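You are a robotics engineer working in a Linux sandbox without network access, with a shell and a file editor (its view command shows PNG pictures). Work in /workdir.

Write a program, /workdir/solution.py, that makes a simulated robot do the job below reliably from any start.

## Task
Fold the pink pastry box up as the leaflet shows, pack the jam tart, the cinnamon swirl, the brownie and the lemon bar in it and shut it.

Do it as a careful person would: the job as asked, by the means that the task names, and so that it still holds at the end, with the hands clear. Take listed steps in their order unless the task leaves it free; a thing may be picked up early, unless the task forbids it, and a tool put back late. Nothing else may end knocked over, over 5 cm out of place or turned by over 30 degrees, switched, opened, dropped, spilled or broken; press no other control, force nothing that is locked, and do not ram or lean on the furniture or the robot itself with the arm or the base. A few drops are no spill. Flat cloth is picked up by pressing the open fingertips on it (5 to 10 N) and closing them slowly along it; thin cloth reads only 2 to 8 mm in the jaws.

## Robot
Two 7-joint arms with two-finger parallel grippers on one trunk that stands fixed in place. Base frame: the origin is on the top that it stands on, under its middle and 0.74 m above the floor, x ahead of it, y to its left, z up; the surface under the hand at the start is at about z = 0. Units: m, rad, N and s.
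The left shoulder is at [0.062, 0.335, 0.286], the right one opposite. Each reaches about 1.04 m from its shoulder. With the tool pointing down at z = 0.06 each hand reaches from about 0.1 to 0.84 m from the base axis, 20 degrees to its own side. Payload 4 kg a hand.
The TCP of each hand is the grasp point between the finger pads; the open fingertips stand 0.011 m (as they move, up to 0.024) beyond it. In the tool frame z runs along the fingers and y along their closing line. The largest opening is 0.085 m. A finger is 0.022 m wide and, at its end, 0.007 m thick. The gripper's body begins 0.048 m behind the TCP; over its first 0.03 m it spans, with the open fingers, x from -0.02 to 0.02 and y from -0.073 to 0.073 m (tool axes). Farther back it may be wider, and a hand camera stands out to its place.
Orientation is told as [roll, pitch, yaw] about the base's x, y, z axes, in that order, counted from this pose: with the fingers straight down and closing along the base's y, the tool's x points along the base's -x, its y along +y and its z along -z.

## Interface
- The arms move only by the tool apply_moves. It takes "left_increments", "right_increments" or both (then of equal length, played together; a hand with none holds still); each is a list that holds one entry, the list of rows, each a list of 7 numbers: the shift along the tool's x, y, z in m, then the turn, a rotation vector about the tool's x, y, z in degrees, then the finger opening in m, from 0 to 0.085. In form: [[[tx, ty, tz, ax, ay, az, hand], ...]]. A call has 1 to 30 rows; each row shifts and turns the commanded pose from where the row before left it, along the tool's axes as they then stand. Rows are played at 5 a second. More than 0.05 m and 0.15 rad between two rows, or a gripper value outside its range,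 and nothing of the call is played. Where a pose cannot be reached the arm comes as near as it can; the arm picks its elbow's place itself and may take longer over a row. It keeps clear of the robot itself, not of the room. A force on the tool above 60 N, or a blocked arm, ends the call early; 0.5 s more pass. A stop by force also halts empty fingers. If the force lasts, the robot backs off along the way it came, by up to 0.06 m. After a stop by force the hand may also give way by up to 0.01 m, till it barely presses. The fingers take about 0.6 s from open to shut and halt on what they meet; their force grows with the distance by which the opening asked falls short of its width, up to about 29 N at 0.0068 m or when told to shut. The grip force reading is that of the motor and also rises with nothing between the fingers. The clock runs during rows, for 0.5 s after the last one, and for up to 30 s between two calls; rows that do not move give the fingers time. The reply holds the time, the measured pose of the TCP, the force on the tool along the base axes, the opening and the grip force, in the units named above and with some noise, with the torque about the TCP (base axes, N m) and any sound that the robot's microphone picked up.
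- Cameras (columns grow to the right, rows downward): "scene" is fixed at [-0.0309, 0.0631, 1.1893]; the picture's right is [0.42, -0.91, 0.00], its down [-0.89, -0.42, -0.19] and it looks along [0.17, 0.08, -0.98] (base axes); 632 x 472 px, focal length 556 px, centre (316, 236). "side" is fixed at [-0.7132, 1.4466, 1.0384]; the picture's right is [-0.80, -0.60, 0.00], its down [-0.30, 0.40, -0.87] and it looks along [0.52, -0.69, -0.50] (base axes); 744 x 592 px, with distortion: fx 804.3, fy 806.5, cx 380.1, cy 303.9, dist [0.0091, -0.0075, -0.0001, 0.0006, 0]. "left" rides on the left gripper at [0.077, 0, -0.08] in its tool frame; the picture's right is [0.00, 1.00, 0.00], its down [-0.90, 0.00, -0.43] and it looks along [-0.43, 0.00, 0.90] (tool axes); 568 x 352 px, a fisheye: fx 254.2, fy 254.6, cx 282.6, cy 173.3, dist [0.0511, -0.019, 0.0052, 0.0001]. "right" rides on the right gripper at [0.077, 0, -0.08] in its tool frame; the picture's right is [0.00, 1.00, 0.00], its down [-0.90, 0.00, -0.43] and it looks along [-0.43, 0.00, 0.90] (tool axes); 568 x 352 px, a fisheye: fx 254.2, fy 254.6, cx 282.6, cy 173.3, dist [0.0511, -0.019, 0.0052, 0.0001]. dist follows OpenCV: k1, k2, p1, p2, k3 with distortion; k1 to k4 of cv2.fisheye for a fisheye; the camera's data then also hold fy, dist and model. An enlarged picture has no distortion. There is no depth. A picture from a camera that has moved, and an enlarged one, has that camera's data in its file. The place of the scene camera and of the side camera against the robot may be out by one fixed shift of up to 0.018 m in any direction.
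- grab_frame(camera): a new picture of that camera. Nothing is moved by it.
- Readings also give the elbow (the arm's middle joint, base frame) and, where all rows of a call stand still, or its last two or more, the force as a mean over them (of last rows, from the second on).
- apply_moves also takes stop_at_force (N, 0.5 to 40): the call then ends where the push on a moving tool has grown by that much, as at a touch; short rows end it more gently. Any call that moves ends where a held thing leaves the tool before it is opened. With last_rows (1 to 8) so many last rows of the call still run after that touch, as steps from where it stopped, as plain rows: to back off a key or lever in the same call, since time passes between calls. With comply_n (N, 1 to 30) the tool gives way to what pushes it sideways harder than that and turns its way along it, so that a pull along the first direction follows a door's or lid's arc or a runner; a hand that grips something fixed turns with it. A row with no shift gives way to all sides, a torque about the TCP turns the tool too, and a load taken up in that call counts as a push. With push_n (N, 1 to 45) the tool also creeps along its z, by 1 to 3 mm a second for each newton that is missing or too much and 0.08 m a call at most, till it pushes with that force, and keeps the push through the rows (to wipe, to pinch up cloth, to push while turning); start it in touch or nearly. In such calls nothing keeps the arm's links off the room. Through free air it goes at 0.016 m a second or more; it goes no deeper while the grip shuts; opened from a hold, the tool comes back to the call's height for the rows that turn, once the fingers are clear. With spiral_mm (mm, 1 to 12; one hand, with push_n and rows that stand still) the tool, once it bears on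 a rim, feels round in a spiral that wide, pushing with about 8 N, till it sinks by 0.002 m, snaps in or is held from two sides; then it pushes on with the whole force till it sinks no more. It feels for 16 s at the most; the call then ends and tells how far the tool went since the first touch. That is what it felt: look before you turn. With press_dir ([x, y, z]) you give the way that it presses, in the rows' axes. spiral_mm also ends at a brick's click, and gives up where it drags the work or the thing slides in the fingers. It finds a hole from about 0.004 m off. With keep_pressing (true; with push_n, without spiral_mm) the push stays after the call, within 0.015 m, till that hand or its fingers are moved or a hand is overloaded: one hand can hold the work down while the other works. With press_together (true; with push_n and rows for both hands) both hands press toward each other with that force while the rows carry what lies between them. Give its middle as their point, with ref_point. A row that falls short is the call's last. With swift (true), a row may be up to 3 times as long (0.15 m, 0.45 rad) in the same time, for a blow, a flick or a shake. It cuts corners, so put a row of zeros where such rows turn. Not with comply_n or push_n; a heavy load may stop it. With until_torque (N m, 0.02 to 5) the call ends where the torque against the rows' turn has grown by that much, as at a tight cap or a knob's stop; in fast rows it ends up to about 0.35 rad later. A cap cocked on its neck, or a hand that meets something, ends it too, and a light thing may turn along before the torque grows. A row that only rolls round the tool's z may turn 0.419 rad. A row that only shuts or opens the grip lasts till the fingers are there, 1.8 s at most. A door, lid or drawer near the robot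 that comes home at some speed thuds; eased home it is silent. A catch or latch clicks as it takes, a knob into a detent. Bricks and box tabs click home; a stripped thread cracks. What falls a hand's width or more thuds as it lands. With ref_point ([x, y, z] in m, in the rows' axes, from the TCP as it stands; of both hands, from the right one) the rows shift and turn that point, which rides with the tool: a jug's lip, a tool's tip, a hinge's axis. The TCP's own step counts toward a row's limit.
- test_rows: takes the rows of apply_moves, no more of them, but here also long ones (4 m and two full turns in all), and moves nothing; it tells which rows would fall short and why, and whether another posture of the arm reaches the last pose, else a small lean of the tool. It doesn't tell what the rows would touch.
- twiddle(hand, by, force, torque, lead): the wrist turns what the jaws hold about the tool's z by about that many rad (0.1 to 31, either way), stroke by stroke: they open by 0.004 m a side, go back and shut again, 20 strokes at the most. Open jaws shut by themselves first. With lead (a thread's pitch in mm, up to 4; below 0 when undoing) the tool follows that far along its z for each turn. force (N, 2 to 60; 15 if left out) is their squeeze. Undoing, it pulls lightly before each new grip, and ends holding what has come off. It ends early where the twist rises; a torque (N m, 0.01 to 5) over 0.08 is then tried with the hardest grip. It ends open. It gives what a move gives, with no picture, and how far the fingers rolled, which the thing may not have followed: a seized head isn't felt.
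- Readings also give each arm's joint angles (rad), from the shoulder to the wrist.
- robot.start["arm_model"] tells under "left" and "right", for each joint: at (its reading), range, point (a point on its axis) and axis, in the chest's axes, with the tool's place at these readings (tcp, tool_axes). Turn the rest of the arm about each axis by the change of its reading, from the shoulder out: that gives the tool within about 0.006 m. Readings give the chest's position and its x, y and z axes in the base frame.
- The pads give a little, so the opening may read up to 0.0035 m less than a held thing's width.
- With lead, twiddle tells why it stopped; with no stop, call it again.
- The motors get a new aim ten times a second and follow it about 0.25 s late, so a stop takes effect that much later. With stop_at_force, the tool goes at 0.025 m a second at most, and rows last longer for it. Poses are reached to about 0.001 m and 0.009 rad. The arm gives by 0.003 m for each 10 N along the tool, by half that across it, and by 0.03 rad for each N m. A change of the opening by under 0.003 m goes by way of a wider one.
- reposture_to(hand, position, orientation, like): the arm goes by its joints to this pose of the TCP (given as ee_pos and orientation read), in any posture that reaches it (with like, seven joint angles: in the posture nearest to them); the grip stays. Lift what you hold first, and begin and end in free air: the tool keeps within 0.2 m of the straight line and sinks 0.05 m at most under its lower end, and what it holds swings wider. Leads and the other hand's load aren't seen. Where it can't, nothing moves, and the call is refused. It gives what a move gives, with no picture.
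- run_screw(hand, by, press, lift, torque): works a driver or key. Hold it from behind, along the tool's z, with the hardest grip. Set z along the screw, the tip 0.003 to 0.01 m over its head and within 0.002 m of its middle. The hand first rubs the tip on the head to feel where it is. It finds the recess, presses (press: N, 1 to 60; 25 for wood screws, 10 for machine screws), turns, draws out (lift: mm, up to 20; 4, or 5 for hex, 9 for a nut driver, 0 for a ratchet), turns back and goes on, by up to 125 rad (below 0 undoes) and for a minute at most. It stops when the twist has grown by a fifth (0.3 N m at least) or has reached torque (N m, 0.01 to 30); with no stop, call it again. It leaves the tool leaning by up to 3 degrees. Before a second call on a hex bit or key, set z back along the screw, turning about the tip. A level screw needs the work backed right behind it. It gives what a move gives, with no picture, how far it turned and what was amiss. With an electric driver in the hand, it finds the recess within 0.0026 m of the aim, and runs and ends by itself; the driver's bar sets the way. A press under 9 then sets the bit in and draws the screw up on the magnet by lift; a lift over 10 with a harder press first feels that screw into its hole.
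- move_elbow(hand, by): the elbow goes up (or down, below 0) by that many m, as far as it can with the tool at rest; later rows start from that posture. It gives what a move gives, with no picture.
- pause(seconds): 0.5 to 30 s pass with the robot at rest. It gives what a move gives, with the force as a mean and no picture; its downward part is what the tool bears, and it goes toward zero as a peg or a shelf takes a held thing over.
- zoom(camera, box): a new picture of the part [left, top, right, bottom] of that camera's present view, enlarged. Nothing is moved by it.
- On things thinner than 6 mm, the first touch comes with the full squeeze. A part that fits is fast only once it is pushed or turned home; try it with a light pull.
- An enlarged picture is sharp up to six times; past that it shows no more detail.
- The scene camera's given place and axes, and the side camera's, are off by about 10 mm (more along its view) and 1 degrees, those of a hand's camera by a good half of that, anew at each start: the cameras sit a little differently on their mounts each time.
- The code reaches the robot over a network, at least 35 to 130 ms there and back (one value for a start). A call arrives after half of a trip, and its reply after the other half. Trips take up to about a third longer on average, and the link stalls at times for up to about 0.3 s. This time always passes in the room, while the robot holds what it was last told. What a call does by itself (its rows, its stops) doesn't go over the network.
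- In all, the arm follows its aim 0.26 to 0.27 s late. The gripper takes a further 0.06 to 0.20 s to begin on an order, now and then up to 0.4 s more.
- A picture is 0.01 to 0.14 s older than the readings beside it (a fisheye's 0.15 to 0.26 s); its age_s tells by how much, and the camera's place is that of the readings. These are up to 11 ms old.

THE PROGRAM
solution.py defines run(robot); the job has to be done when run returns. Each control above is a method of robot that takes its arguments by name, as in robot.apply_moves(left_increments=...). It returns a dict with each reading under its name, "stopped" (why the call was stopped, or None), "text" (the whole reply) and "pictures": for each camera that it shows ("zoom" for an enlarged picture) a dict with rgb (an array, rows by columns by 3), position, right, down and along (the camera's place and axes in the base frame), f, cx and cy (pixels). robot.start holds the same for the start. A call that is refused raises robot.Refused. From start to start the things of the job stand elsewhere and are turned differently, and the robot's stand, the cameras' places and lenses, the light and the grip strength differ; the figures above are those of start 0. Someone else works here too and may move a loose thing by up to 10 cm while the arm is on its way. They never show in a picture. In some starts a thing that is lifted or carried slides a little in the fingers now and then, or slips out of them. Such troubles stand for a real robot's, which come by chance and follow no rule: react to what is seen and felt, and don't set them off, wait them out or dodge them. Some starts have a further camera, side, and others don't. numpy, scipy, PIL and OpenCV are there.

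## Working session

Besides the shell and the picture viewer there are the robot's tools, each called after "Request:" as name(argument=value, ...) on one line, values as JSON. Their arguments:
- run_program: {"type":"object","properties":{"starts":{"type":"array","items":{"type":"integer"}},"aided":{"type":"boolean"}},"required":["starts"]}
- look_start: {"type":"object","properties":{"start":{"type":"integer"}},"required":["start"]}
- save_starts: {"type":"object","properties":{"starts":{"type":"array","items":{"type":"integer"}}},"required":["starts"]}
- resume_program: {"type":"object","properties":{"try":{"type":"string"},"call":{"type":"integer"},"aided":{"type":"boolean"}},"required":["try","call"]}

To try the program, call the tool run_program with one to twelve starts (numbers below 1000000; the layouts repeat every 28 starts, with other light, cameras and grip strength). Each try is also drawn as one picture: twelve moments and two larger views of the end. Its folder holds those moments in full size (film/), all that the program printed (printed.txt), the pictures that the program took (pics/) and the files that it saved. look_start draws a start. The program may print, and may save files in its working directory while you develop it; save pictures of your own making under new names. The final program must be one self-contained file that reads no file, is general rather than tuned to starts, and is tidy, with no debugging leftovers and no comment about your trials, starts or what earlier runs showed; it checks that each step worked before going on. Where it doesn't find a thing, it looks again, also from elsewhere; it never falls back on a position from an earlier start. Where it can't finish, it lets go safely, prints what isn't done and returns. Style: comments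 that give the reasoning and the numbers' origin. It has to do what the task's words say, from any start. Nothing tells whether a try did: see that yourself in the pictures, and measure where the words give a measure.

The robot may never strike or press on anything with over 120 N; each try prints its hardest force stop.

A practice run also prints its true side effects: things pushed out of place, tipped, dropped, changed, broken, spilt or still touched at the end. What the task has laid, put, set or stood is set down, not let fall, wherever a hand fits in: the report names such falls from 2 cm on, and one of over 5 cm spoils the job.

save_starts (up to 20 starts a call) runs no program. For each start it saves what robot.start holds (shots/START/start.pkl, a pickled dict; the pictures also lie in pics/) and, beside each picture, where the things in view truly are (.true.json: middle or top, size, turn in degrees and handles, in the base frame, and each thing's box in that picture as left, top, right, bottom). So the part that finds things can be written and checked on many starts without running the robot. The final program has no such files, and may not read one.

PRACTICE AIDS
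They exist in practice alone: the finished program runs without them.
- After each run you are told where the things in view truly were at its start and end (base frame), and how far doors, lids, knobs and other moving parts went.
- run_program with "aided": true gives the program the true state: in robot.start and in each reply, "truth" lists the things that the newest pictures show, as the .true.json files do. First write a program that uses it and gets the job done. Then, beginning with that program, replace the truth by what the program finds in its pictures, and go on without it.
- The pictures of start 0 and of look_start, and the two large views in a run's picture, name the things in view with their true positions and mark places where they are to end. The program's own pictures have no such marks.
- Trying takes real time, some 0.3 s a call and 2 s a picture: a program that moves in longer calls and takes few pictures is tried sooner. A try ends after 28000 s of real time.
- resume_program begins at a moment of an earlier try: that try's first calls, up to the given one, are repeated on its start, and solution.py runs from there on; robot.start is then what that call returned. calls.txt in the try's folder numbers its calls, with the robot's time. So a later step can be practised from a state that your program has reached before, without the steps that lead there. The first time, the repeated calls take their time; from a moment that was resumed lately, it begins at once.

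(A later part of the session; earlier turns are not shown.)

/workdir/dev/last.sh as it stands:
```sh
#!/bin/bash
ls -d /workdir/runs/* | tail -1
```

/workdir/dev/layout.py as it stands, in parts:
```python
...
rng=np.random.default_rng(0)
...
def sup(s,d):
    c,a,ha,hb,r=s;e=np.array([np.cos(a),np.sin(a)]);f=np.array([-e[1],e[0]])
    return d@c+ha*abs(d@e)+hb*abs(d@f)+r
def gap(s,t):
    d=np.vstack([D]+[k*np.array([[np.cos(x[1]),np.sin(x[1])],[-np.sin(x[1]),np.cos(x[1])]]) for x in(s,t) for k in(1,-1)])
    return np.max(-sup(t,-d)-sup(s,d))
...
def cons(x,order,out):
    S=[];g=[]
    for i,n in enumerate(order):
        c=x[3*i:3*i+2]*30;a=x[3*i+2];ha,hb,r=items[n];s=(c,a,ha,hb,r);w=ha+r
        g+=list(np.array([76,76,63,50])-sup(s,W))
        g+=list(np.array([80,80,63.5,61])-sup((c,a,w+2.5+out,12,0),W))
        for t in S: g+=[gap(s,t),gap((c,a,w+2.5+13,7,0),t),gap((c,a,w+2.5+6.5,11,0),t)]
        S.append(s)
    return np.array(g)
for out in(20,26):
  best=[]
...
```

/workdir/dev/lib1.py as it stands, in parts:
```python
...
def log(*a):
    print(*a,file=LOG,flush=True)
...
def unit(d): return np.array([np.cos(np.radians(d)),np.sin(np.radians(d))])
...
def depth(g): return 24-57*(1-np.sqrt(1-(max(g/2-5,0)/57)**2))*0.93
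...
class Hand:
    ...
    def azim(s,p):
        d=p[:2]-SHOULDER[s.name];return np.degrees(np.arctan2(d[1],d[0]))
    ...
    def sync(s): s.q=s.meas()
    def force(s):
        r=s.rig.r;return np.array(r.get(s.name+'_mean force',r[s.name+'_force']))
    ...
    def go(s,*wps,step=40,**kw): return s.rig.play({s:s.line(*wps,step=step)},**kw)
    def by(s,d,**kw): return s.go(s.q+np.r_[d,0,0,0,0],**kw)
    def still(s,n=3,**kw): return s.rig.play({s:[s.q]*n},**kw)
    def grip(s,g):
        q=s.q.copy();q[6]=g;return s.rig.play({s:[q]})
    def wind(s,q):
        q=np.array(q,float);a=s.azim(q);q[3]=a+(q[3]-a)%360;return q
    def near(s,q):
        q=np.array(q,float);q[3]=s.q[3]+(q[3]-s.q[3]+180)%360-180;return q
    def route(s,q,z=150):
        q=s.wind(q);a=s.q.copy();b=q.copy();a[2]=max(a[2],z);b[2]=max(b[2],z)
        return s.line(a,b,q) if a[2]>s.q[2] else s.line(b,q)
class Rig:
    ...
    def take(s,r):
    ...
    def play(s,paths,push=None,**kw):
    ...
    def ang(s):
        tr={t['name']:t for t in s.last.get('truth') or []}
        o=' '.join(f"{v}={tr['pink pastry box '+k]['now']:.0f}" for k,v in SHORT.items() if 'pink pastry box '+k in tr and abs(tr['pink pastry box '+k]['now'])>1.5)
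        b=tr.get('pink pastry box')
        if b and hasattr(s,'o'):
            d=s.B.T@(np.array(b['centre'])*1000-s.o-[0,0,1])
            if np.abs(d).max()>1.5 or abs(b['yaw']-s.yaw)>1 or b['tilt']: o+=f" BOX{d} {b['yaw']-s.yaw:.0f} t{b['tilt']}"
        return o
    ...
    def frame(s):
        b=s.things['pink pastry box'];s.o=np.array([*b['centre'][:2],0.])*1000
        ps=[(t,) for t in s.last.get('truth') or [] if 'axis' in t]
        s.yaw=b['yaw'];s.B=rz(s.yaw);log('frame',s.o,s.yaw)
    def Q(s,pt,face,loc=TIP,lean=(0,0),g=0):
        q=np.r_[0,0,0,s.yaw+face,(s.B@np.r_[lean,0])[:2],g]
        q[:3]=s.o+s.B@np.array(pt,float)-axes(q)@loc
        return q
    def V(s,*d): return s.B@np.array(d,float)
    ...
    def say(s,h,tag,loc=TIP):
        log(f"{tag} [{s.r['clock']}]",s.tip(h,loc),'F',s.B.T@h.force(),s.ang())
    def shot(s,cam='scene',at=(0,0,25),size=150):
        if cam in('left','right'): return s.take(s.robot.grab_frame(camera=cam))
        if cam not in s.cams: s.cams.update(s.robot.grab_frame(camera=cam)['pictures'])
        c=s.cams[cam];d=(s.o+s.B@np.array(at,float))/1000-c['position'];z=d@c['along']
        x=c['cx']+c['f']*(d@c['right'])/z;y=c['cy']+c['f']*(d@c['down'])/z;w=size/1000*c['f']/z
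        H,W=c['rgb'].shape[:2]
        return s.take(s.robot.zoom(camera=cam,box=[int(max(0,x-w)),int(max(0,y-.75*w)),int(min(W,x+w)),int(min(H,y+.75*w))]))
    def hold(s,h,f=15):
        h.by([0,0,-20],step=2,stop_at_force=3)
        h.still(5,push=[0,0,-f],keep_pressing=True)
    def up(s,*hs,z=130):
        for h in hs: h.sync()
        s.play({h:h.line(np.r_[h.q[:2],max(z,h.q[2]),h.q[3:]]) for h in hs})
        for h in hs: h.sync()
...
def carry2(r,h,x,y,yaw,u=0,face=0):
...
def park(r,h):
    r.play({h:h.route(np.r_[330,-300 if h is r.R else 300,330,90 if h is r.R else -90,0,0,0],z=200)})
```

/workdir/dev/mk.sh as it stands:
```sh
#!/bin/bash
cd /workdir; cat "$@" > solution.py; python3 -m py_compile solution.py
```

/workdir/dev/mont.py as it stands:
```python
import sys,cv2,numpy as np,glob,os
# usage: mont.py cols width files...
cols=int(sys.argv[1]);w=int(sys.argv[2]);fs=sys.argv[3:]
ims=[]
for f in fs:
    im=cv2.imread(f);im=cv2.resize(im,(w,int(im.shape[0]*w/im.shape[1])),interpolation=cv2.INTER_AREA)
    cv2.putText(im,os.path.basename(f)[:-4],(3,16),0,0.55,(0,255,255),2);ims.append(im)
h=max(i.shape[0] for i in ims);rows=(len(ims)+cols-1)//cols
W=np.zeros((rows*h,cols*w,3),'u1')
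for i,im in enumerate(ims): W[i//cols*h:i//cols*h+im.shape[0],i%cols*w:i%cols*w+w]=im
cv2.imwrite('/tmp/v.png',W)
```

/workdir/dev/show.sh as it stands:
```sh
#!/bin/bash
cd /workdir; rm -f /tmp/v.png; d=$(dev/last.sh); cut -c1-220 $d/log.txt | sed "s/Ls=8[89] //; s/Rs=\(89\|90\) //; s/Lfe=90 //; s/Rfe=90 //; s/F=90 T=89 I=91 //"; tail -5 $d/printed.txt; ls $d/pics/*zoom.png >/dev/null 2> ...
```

```bash
cd /workdir && python3 - <<'EOF'
s=open('dev/layout.py').read()
s=s[:s.index('for out in')]
s=s.replace("[76,76,63,50]","[77,77,64,43]").replace("g+=list(np.array([80,80,63.5,61])-sup((c,a,w+2.5+out,12,0),W))","F=(c,a,w+2.5+out,12,0);g+=list(np.array([80,80,90,61])-sup(F,W));g+=[gap(F,(np.array([k*54,66.]),0,30,2,0)) for k in(1,-1)]")
s+='''
for out in(20,25):
  best=[]
  for order,P in ((('lemon','brownie','tart','swirl'),[[-44,-14,90],[15,-15,90],[-30,35,0],[30,35,-30]]),(('lemon','brownie','swirl','tart'),[[-44,-14,90],[15,-15,90],[-30,35,0],[30,35,-30]]),
     (('brownie','lemon','swirl','tart'),[[-46,-14,90],[15,-15,90],[-30,35,0],[30,35,-30]]),(('lemon','swirl','brownie','tart'),[[-44,-14,90],[-30,35,0],[15,-15,90],[30,35,-30]])):
    for k in range(4):
        x=np.r_[((np.array(P)+rng.normal(0,[3,3,10],(4,3))*(k>0))/[30,30,57.3]).ravel(),0]
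        r=minimize(lambda x:-x[-1],x,constraints={'type':'ineq','fun':lambda x:cons(x,order,out)-x[-1]},method='SLSQP',options={'maxiter':50})
        best.append((cons(r.x,order,out).min(),order,r.x))
  best.sort(key=lambda b:-b[0])
  for m,o,x in best[:4]: print(out,round(m,1),[(n,round(x[3*i]*30),round(x[3*i+1]*30),round(np.degrees(x[3*i+2])%180)) for i,n in enumerate(o)])
'''
open('dev/layout2.py','w').write(s)
EOF
time python3 dev/layout2.py
```

```text
20 4.7 [('brownie', -43, -12, 75), ('lemon', 15, -15, 75), ('swirl', -25, 34, 10), ('tart', 34, 29, 133)]
20 4.7 [('brownie', -43, -12, 75), ('lemon', 15, -15, 75), ('swirl', -25, 34, 9), ('tart', 34, 29, 133)]
20 4.7 [('brownie', -43, -12, 75), ('lemon', 15, -15, 75), ('swirl', -25, 34, 10), ('tart', 34, 29, 133)]
20 4.7 [('brownie', -43, -12, 75), ('lemon', 15, -15, 75), ('swirl', -25, 34, 174), ('tart', 34, 29, 133)]
25 3.5 [('brownie', -42, -10, 62), ('lemon', 19, -12, 70), ('swirl', -24, 35, 0), ('tart', 32, 33, 133)]
25 3.5 [('brownie', -42, -10, 62), ('lemon', 19, -12, 70), ('swirl', -24, 35, 0), ('tart', 32, 33, 133)]
25 3.5 [('brownie', -42, -10, 64), ('lemon', 18, -12, 64), ('swirl', -24, 35, 180), ('tart', 32, 32, 132)]
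25 3.2 [('brownie', -45, -9, 78), ('lemon', 11, -12, 80), ('swirl', -23, 36, 14), ('tart', 33, 31, 131)]
real	0m27.982s
user	0m28.034s
sys	0m0.088s
```

```bash
cd /workdir && cat > dev/e14.py <<'EOF'
def run(robot):
    r=Rig(robot);r.frame();L,R=r.L,r.R
    log(r.ang(),L.q,R.q);W=R
    for n,w,(u,v,a) in(('brownie',40,(-43,-12,75)),('lemon bar',34,(15,-15,75)),('cinnamon swirl',50,(-25,34,10)),('jam tart',51,(34,29,133))):
        t=r.things[n];c=np.array(t['centre'])*1000
        dst=W.wind(r.Q((u,v,10.5),a+90,(0,0,depth(w)),g=w-3))
        if not 60<(dst[3]-W.azim(dst))%360<300: dst=W.wind(r.Q((u,v,10.5),a-90,(0,0,depth(w)),g=w-3))
        yaw=t['yaw'] if w<45 else 68
        q=W.wind([c[0],c[1],16.8+depth(w),yaw,0,0,w+22])
        if not 60<(q[3]-W.azim(q))%360<300: q=W.wind(q+[0,0,0,180,0,0,0])
        b=q.copy();b[2]=75;r.play({W:W.route(b,z=110)});W.sync();W.go(q,step=15);f0=W.force()
        W.grip(w-3);W.still(3);log(n,r.r['right_gripper_width'],r.r['right_gripper_force'])
        b=W.q.copy();b[2]=110;W.go(b);W.still(6);log('weight',W.force(),[k for k in r.r if 'mean' in k])
        b=dst.copy();b[2]=110;W.go(b);b[2]=dst[2]+30;W.go(b);W.sync();W.q[6]=w-3
        b[2]=dst[2]+3;W.go(b,step=10);b[2]=dst[2]-2;W.go(b,step=2,stop_at_force=2);r.say(W,'down',(0,0,depth(w)))
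        W.grip(w+5);r.say(W,'open',(0,0,depth(w)));r.up(W,z=110)
        t=r.things[n];log(r.B.T@(np.array(t['centre'])*1000-r.o),t['yaw']-r.yaw,t['tilt'])
    park(r,R);r.shot('scene',(0,0,20),130)
    T=lambda v,z,l=0:W.near(r.Q((0,v,z),-90,LE,lean=(0,l)))
    r.play({W:W.route(T(220,150),z=220)});W.sync();W.go(T(220,95))
    for p in[(185,110),(150,135),(110,150),(75,155)]: W.go(T(*p),step=8);r.say(W,f'{p}',LE)
    for a in(105,120,135,150,160,168,174,180):
        ok=W.go(T(*(np.array([67,55.5])+unit(a)*95)),step=4,stop_at_force=12 if a>140 else 30);r.say(W,f'{a}',LE)
        if a in(150,168): r.shot('side',(0,0,50),150)
        if not ok: break
    r.shot('side',(0,0,50),150)
    r.take(robot.pause(seconds=8));r.up(W,z=160);r.say(W,'up');r.take(robot.pause(seconds=4));park(r,R);r.say(W,'up')
    r.shot('side',(0,0,50),150);r.shot('scene',(0,0,50),150)
EOF
dev/mk.sh dev/lib1.py dev/e14.py
```

```text
(no output)
```

Request:
resume_program(try="026_start4", call=296, aided=true)

```text
start 4: the program ran to its end; ended at 829 s after 75 calls; force stops 0; side effects: none; picture: runs/027_start4/film.png
truly, at the start (base frame, m): pink pastry box middle [0.197, 0.054, 0.001], turned -91.0 degrees; jam tart middle [0.215, -0.234, 0.017], turned -68.0 degrees; pink pastry box inside top [0.198, 0.054, 0.002], turned -91.0 degrees; cinnamon swirl middle [0.25, -0.31, 0.017], turned -28.0 degrees; brownie middle [0.302, -0.2, 0.017], turned -60.0 degrees; lemon bar middle [0.336, -0.276, 0.017], turned -148.0 degrees; pink pastry box right lid wing middle [0.384, -0.047, 0.001], turned to 0.0 degrees (shut 90.0, open 0.0); pink pastry box right back ear middle [0.289, -0.055, 0.001], turned to 0.0 degrees (shut 90.0, open 0.0); pink pastry box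 lid middle [0.382, 0.051, 0.001], turned to 0.0 degrees (shut 90.0, open 0.0); pink pastry box back wall middle [0.291, 0.053, 0.001], turned to -0.0 degrees (shut 90.0, open 0.0); pink pastry box lid flap middle [0.468, 0.05, 0.001], turned to 0.0 degrees (shut 90.0, open 0.0); pink pastry box right side middle [0.196, -0.054, 0.001], turned to -0.0 degrees (shut 90.0, open 0.0); pink pastry box left lid wing middle [0.386, 0.15, 0.001], turned to 0.0 degrees (shut 90.0, open 0.0); serving slate middle [0.275, -0.254, 0.004], turned -68.0 degrees; pink pastry box left back ear middle [0.292, 0.16, 0.001], turned to 0.0 degrees (shut 90.0, open 0.0); pink pastry box right front ear middle [0.102, -0.053, 0.001], turned to -0.0 degrees (shut 90.0, open 0.0)
truly, at the end (base frame, m): pink pastry box middle [0.124, 0.081, 0.001], turned -94.0 degrees; jam tart middle [0.215, -0.234, 0.017], turned -68.0 degrees; pink pastry box inside top [0.125, 0.081, 0.002], turned -94.0 degrees; cinnamon swirl middle [0.25, -0.31, 0.017], turned -28.0 degrees; brownie middle [0.11, 0.122, 0.011], turned -108.0 degrees; lemon bar middle [0.105, 0.068, 0.011], turned -110.0 degrees; pink pastry box left lid wing middle [0.281, 0.148, 0.09], turned to 89.2 degrees (shut 90.0, open 0.0); pink pastry box lid flap middle [0.318, 0.067, 0.124], turned to 103.4 degrees (shut 90.0, open 0.0); serving slate middle [0.275, -0.254, 0.004], turned -68.0 degrees; pastry box leaflet middle [0.501, 0.483, 0.133], turned -87.0 degrees; pink pastry box lid middle [0.285, 0.069, 0.072], turned to -0.4 degrees (shut 90.0, open 0.0); pink pastry box left back ear middle [0.194, 0.129, 0.028], turned to 87.6 degrees (shut 90.0, open 0.0); pink pastry box right lid wing middle [0.269, -0.008, 0.09],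 turned to 89.4 degrees (shut 90.0, open 0.0); pink pastry box left side middle [0.13, 0.162, 0.028], turned to 89.1 degrees (shut 90.0, open 0.0); pink pastry box back wall middle [0.213, 0.075, 0.017], turned to 37.2 degrees (shut 90.0, open 0.0); pink pastry box right back ear middle [0.187, 0.024, 0.028], turned to 85.9 degrees (shut 90.0, open 0.0)
truly, parts that move: pink pastry box right lid wing turns from 90 (shut) to 0 (open) degrees: 0 at the start, 0 to 89.6 on the way, 89.4 at the end; pink pastry box right back ear turns from 90 (shut) to 0 (open) degrees: 0 at the start, 0 to 90 on the way, 85.9 at the end; pink pastry box lid turns from 90 (shut) to 0 (open) degrees: 0 at the start, -0.7 to 9.6 on the way, -0.4 at the end; pink pastry box back wall turns from 90 (shut) to 0 (open) degrees: -0 at the start, -0 to 90.5 on the way, 37.2 at the end; pink pastry box lid flap turns from 90 (shut) to 0 (open) degrees: 0 at the start, 0 to 172 on the way, 103.4 at the end; pink pastry box right side turns from 90 (shut) to 0 (open) degrees: -0 at the start, -0 to 89.3 on the way, 89.2 at the end; pink pastry box left lid wing turns from 90 (shut) to 0 (open) degrees: 0 at the start, 0 to 152.9 on the way, 89.2 at the end; pink pastry box left back ear turns from 90 (shut) to 0 (open) degrees: 0 at the start, 0 to 90.6 on the way, 87.6 at the end
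```

```bash
/workdir/dev/show.sh 3 500 6 | sed 's/Lbe=8. //; s/Rbe=8. //; s/T=89 //; s/I=91 //'
```

```text
frame [243.  69.   0.] -95.0
B=41 Lw=89 Rw=90 Fl=104 [332.  300.7 330.2 270.1   0.1   0.2   0. ] [ 330.3 -302.8  329.2   90.    -0.1   -0.4    0. ]
brownie 0.0399 8.6
weight [ 0.1  0.1 -0.4] ['left_mean force', 'right_mean force']
down [724.2] [-42.  -12.9  11.6] F [ 0.1 -0.7  0.6] B=41 Lw=89
open [725.1] [-42.  -12.9  11.5] F [ 0.4  0.3 -0.1] B=41 Lw=89
[-42.1 -12.7  11. ] -14.0 0
lemon bar 0.033 3.1
weight [ 0.3 -0.  -0.5] ['left_mean force', 'right_mean force']
down [741.5] [ 13.9 -13.8   9.8] F [ 0.3 -0.6  0.5] B=41
open [742.5] [ 13.9 -13.8   9.7] F [ 0.2 -0.1  0.1] B=41 BOX[ 0.2 -2.   0. ] -1 t0
[ 13.3 -14.9  11. ] -16.0 0
   TXT right hand out of reach, approached as far as the arm can: row 25 (row 25: joint 4 at its end (1 is at the shoulder); short by 0.033 m and 0.0 rad)
   TXT right hand out of reach, approached as far as the arm can: row 1 (row 1: joint 4, 7 at its end (1 is at the shoulder); short by 0.009 m and 0.0 rad)
cinnamon swirl 0.0471 0.0
weight [ 0.2 -0.  -0. ] ['left_mean force', 'right_mean force']
down [763.9] [-25.   33.7   8.6] F [ 0.3  0.7 -0.8] B=41 BOX[ 0.2 -2.   0. ] -1 t0
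open [764.9] [-25.   33.6   8.6] F [-0.   0.1  0.1] B=41
[376.9  40.   17. ] 67.0 0
   TXT right hand out of reach, approached as far as the arm can: row 9 (row 9: joint 4 at its end (1 is at the shoulder); short by 0.012 m and 0.035 rad)
   TXT right hand out of reach, approached as far as the arm can: row 1 (row 1: joint 4 at its end (1 is at the shoulder); short by 0.012 m and 0.0 rad)
jam tart 0.048 0.0
weight [ 0.1  0.1 -0. ] ['left_mean force', 'right_mean force']
down [781.7] [32.5 30.6  8. ] F [ 0.2 -0.1  0.3] B=41
open [782.7] [32.6 30.7  7.9] F [0. 0. 0.] B=41 BOX[-0.8 -2.1  0. ] 0 t0
[304.3  -1.5  17. ] 27.0 0
(185, 110) [793.0] [  0.8 185.2 109.2] F [ 0.6  0.5 -0.4] B=48 Lw=89 Rw=90 Fl=104 BOX[-0.8 -2.1  0. ] -1 t0
(150, 135) [794.8] [  0.8 149.3 134.4] F [ 0.8 -0.  -0.5] B=61 Lid=2 Lw=89 Rw=90 Fl=104 BOX[-0.8 -2.1  0. ] -1 t0
(110, 150) [796.6] [  1.1 111.1 149.7] F [ 0.9 -0.   1. ] B=73 Lid=4 Lw=89 Rw=90 Fl=104 BOX[-0.8 -2.1  0. ] -1 t0
(75, 155) [798.1] [  0.3  75.2 153.5] F [-0.3  0.6  0.6] B=84 Lid=5 Lw=89 Rw=90 Fl=104 BOX[-0.8 -2.1  0. ] -1 t0
105 [800.5] [  1.1  43.3 145.7] F [ 0.1  1.  -0.9] Lbe=90 Rbe=90 B=90 Lid=7 Lw=89 Rw=90 Fl=104 BOX[ -0.9 -13.1   0. ] -1 t0
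120 [802.5] [  0.9  20.1 136.8] F [ 0.3 -0.7  0.2] Lbe=90 Rbe=90 B=90 Lid=9 Lw=89 Rw=90 Fl=104 BOX[ -2.  -34.3   0. ] -3 t0
135 [804.4] [ -0.1   0.3 120.6] F [ 0.  -0.4  0.6] Lbe=90 Rbe=90 B=90 Lid=6 Lw=89 Rw=90 Fl=103 BOX[ -3.7 -60.6   0. ] -4 t0
150 [806.4] [ -0.2 -15.3 101.5] F [-0.2  0.6  1.1] Lbe=90 Rbe=90 B=90 Lid=6 Lw=89 Rw=90 Fl=103 BOX[ -5.2 -78.7   0. ] -4 t0
160 [808.1] [  0.8 -21.5  85.9] F [ 0.   0.  -0.4] Lbe=90 Rbe=90 B=90 Lid=6 Lw=89 Rw=90 Fl=103 BOX[ -5.3 -88.8   0. ] -5 t0
168 [809.5] [  0.3 -25.1  73.1] F [-0.5 -0.4 -0.1] Lbe=90 Rbe=90 B=90 Lid=6 Lw=89 Rw=90 Fl=103 BOX[ -5.1 -90.8   0. ] -5 t0
174 [810.7] [ -0.8 -27.3  64.3] F [0.4 0.4 2.3] Lbe=90 Rbe=90 B=88 Lid=6 Lw=89 Rw=90 Fl=138 BOX[ -1.4 -98.5   0. ] 0 t0
180 [811.9] [  0.1 -27.2  57.4] F [0.9 0.8 9.3] Lbe=90 Rbe=90 B=88 Lid=7 Lw=89 Rw=90 Fl=152 BOX[ -1.4 -98.5   0. ] 0 t0
up [821.4] [  0.9 -16.4 131.1] F [-0.2  0.1  0.7] B=80 Lid=5 Lw=89 Rw=90 Fl=104 BOX[  -1.6 -119.6    0. ] 1 t0
up [829.3] [358.4 119.6 307. ] F [ 0.2 -0.7  0.7] B=37 Lw=89 Rw=89 Fl=103 BOX[  -1.6 -119.6    0. ] 1 t0
366 820.5 s pause
367 821.4 s apply_moves
368 826.0 s pause
369 829.3 s apply_moves
370 829.4 s zoom
371 829.5 s zoom
```

View /tmp/v.png

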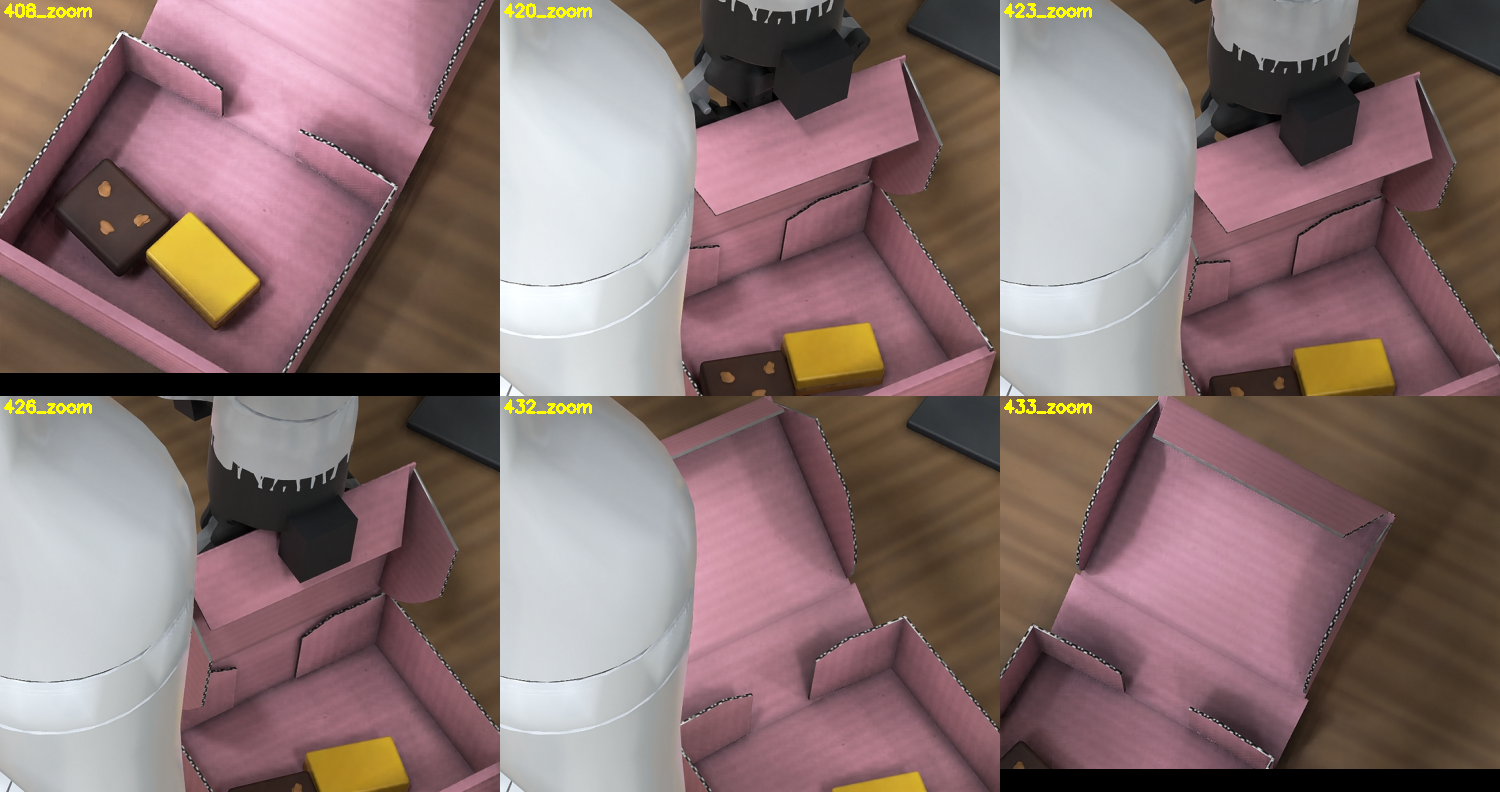

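```bash
cd /workdir
cat > dev/e15.py <<'EOF'
def run(robot):
    r=Rig(robot);r.frame();L,R=r.L,r.R
    log(r.ang(),L.q,R.q);W=L
    R.go(R.wind([400,-520,250,90,0,0,0]))
    for n,w,(u,v,a) in(('cinnamon swirl',50,(-25,34,10)),('jam tart',51,(34,29,133))):
        t=r.things[n];c=np.array(t['centre'])*1000
        dst=W.wind(r.Q((u,v,10.5),a+90,(0,0,depth(w)),g=w-4))
        if not 60<(dst[3]-W.azim(dst))%360<300: dst=W.wind(r.Q((u,v,10.5),a-90,(0,0,depth(w)),g=w-4))
        q=W.wind([c[0],c[1],16.8+depth(w),68+90,0,0,w+22])
        b=q.copy();b[2]=75;r.play({W:W.route(b,z=200)});W.sync();W.go(q,step=15);f0=W.force()
        W.grip(w-4);W.still(3);log(n,r.r['left_gripper_width'],r.r['left_gripper_force'])
        b=W.q.copy();b[2]=110;W.go(b);W.still(6);log('weight',W.force())
        b=dst.copy();b[2]=110;W.go(b);b[2]=dst[2]+30;W.go(b);W.sync();W.q[6]=w-4
        b[2]=dst[2]+3;W.go(b,step=10);b[2]=dst[2]-2;W.go(b,step=2,stop_at_force=2);r.say(W,'down',(0,0,depth(w)))
        W.grip(w+5);r.say(W,'open',(0,0,depth(w)));r.up(W,z=110)
        t=r.things[n];log(r.B.T@(np.array(t['centre'])*1000-r.o),t['yaw']-r.yaw,t['tilt'])
    L.go(L.wind([250,100,250,-5,0,0,85]));r.shot('left');r.take(robot.zoom(camera='left',box=[184,110,384,260]))
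    r.frame();carry2(r,L,290,40,-115,face=0)
    H,W=R,L
    L.go(L.wind([400,150,230,170,0,0,0]))
    r.play({H:H.route(r.Q((0,-62,75),90,LE,lean=(0,-8)))});H.sync();H.go(H.near(r.Q((0,-62,62),90,LE,lean=(0,-8))));r.hold(H,12);r.say(H,'H',LE)
    T=lambda v,z,l=0:W.near(r.Q((0,v,z),-90,LE,lean=(0,l)))
    r.play({W:W.route(T(215,150),z=220)});W.sync();W.go(T(215,95))
    for p in[(185,110),(150,125),(110,135,5),(75,135,10)]: W.go(T(*p),step=8);r.say(W,f'{p}',LE)
    for a in(105,120,135,150,160,168,174,180):
        ok=W.go(T(*(np.array([67,55.5])+unit(a)*(75 if a<140 else 68)),14),step=4,stop_at_force=12 if a>140 else 30);r.say(W,f'{a}',LE)
        if a in(150,168): r.shot('side',(0,0,50),150)
        if not ok: break
    r.shot('side',(0,0,50),150)
    r.up(H,z=110);H.by(r.V(60,-60,30));r.say(W,'H off',LE)
    r.take(robot.pause(seconds=8));r.up(W,z=160);r.say(W,'up');r.take(robot.pause(seconds=4));r.say(W,'up')
    r.shot('side',(0,0,50),150);r.shot('scene',(0,0,50),150)
EOF
dev/mk.sh dev/lib1.py dev/e15.py; grep  "74[2-9]\.[0-9] s" runs/027_start4/calls.txt
```

```text
319 742.5 s apply_moves
320 743.5 s apply_moves
```

Request:
resume_program(try="027_start4", call=320, aided=true)

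```text
start 4: the program ran to its end; ended at 857 s after 67 calls; force stops 0; side effects: none; picture: runs/028_start4/film.png
truly, at the start (base frame, m): pink pastry box middle [0.197, 0.054, 0.001], turned -91.0 degrees; jam tart middle [0.215, -0.234, 0.017], turned -68.0 degrees; pink pastry box inside top [0.198, 0.054, 0.002], turned -91.0 degrees; cinnamon swirl middle [0.25, -0.31, 0.017], turned -28.0 degrees; brownie middle [0.302, -0.2, 0.017], turned -60.0 degrees; lemon bar middle [0.336, -0.276, 0.017], turned -148.0 degrees; pink pastry box right lid wing middle [0.384, -0.047, 0.001], turned to 0.0 degrees (shut 90.0, open 0.0); pink pastry box right back ear middle [0.289, -0.055, 0.001], turned to 0.0 degrees (shut 90.0, open 0.0); pink pastry box lid middle [0.382, 0.051, 0.001], turned to 0.0 degrees (shut 90.0, open 0.0); pink pastry box back wall middle [0.291, 0.053, 0.001], turned to -0.0 degrees (shut 90.0, open 0.0); pink pastry box lid flap middle [0.468, 0.05, 0.001], turned to 0.0 degrees (shut 90.0, open 0.0); pink pastry box right side middle [0.196, -0.054, 0.001], turned to -0.0 degrees (shut 90.0, open 0.0); pink pastry box left lid wing middle [0.386, 0.15, 0.001], turned to 0.0 degrees (shut 90.0, open 0.0); serving slate middle [0.275, -0.254, 0.004], turned -68.0 degrees; pink pastry box left back ear middle [0.292, 0.16, 0.001], turned to 0.0 degrees (shut 90.0, open 0.0); pink pastry box right front ear middle [0.102, -0.053, 0.001], turned to -0.0 degrees (shut 90.0, open 0.0)
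truly, at the end (base frame, m): pink pastry box middle [0.291, 0.041, 0.001], turned -115.0 degrees; jam tart middle [0.302, -0.002, 0.011], turned -118.0 degrees; pink pastry box inside top [0.292, 0.04, 0.002], turned -115.0 degrees; cinnamon swirl middle [0.334, 0.048, 0.011], turned -21.0 degrees; brownie middle [0.297, 0.084, 0.011], turned -129.0 degrees; lemon bar middle [0.274, 0.035, 0.011], turned -130.0 degrees; pink pastry box lid middle [0.311, 0.031, 0.093], turned to 59.2 degrees (shut 90.0, open 0.0); pink pastry box lid flap middle [0.256, 0.057, 0.11], turned to 102.2 degrees (shut 90.0, open 0.0); pink pastry box right lid wing middle [0.264, -0.033, 0.078], turned to 89.4 degrees (shut 90.0, open 0.0); pink pastry box left lid wing middle [0.33, 0.108, 0.078], turned to 89.1 degrees (shut 90.0, open 0.0); pink pastry box wall top middle [0.232, 0.068, 0.055], turned to 88.0 degrees (shut 90.0, open 0.0); pink pastry box front wall middle [0.23, 0.069, 0.028], turned to 89.5 degrees (shut 90.0, open 0.0); pink pastry box back wall middle [0.354, 0.011, 0.028], turned to 83.9 degrees (shut 90.0, open 0.0); pink pastry box right back ear middle [0.327, -0.034, 0.028], turned to 89.3 degrees (shut 90.0, open 0.0); pink pastry box left back ear middle [0.372, 0.061, 0.028], turned to 89.3 degrees (shut 90.0, open 0.0); pink pastry box right side middle [0.256, -0.033, 0.028], turned to 89.5 degrees (shut 90.0, open 0.0)
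truly, parts that move: pink pastry box right lid wing turns from 90 (shut) to 0 (open) degrees: 0 at the start, 0 to 89.5 on the way, 89.4 at the end; pink pastry box right back ear turns from 90 (shut) to 0 (open) degrees: 0 at the start, 0 to 90 on the way, 89.3 at the end; pink pastry box lid turns from 90 (shut) to 0 (open) degrees: 0 at the start, 0 to 93.3 on the way, 59.2 at the end; pink pastry box back wall turns from 90 (shut) to 0 (open) degrees: -0 at the start, -0 to 90.5 on the way, 83.9 at the end; pink pastry box lid flap turns from 90 (shut) to 0 (open) degrees: 0 at the start, 0 to 103.5 on the way, 102.2 at the end; pink pastry box right side turns from 90 (shut) to 0 (open) degrees: -0 at the start, -0 to 89.5 on the way, 89.5 at the end; pink pastry box left lid wing turns from 90 (shut) to 0 (open) degrees: 0 at the start, 0 to 89.3 on the way, 89.1 at the end; pink pastry box left back ear turns from 90 (shut) to 0 (open) degrees: 0 at the start, 0 to 90 on the way, 89.3 at the end
```

```bash
/workdir/dev/show.sh 3 500 6 | sed 's/Lbe=8. //; s/Rbe=8. //; s/T=89 //; s/I=91 //'
```

```text
frame [242.  69.   0.] -96.0
B=41 Rw=90 [332.1 300.7 330.2 270.1   0.1   0.2   0. ] [228.5  55.1 108.7 250.1  -0.1  -0.1  38.8]
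cinnamon swirl 0.0495 8.7
weight [-0.  -0.1 -0.3]
down [766.9] [-25.5  34.7   9.1] F [ 1.3  0.9 -0.1] B=41 Lw=89
open [767.9] [-25.5  34.6   9. ] F [0.1 0.3 0.3] B=41 Lw=89
[-26.   36.5  11. ] 94.0 0
jam tart 0.05 5.0
weight [-0.   0.1 -0.2]
down [784.4] [34.1 28.4 10.6] F [0.1 0.1 0.5] B=41 Rw=90
open [785.6] [34.1 28.4 10.5] F [-0.1 -0.   0.1] B=41 Rw=90
[34.2 28.7 11. ] -2.0 0
frame [242.  69.   0.] -96.0
grip [801.6] [  0.3 -64.9  44.6] F [-0.1 -0.4  0.3] F=90 I=92 B=41 Rw=90
0.0065
frame [290.  40.   0.] -115.0
H [819.6] [ -0.1 -60.8  56.2] F [ 3.1 -0.3 11.2] F=90 T=88 B=41 Lw=89 Fl=103
(185, 110) [824.3] [  1.9 183.6 108.8] F [-0.5 -0.2  0.2] F=90 T=88 B=50 Lw=89 Rw=89 Fl=103
(150, 125) [825.9] [  0.8 148.6 124.3] F [0.6 2.1 2.2] F=90 T=88 B=61 Lid=3 Lw=89 Rw=89 Fl=103
(110, 135, 5) [827.5] [  1.4 108.9 136.4] F [0.7 1.  6.3] F=90 T=88 B=65 Lid=16 Lw=89 Rw=89 Fl=103
(75, 135, 10) [829.0] [ -1.2  73.4 132.9] F [-0.9  0.5  0.5] F=90 T=88 B=81 Lid=11 Lw=89 Rw=89 Fl=103
105 [831.0] [ -0.3  46.5 125.4] F [0.9 1.4 0. ] F=90 T=88 B=90 Lid=16 Lw=89 Rw=89 Fl=103
120 [832.7] [ -0.3  27.8 118.4] F [0.7 1.  0. ] F=90 T=88 B=90 Lid=31 Lw=89 Rw=89 Fl=103 BOX[-0.9 -0.4  1. ] 0 t1
135 [834.3] [  0.5  13.  107. ] F [-0.1  0.5  0.5] F=90 T=88 Lbe=90 Rbe=90 B=90 Lid=46 Lw=89 Rw=89 Fl=103
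150 [835.9] [ 0.5  6.5 86.8] F [0.9 2.  0.3] F=90 T=88 Lbe=90 Rbe=90 B=90 Lid=62 Lw=89 Rw=89 Fl=103
160 [837.1] [-0.1  1.2 76.3] F [0.  0.4 1.5] F=90 T=88 Lbe=90 Rbe=90 B=90 Lid=72 Lw=89 Rw=89 Fl=103
168 [838.3] [ 0.  -0.3 67. ] F [-0.5 -0.5 -0.5] F=90 T=88 Lbe=90 Rbe=90 B=90 Lid=82 Lw=89 Rw=89 Fl=102
174 [839.3] [ 0.7 -1.7 60.4] F [-0.  -0.4  0.9] F=90 T=88 Lbe=90 Rbe=90 B=90 Lid=90 Lw=89 Rw=89 Fl=102
180 [840.3] [ 0.7 -1.7 57.5] F [-1.2 -1.  12.5] F=90 T=88 Lbe=90 Rbe=90 B=90 Lid=93 Lw=89 Rw=89 Fl=102
H off [843.0] [ 0.8 -1.4 57.5] F [-0.4 -2.2 12.7] T=88 Lbe=90 Rbe=90 B=90 Lid=93 Lw=89 Rw=89 Fl=102
up [852.7] [  0.6   9.1 132.6] F [-0.2 -0.3 -0.3] F=90 T=88 B=84 Lid=59 Lw=89 Rw=89 Fl=102
up [857.2] [  0.4   9.  131.9] F [-0.  -0.  -0.1] F=90 T=88 B=84 Lid=59 Lw=89 Rw=89 Fl=102
382 851.5 s pause
383 852.7 s apply_moves
384 857.2 s pause
385 857.3 s zoom
386 857.4 s grab_frame
387 857.5 s zoom
```

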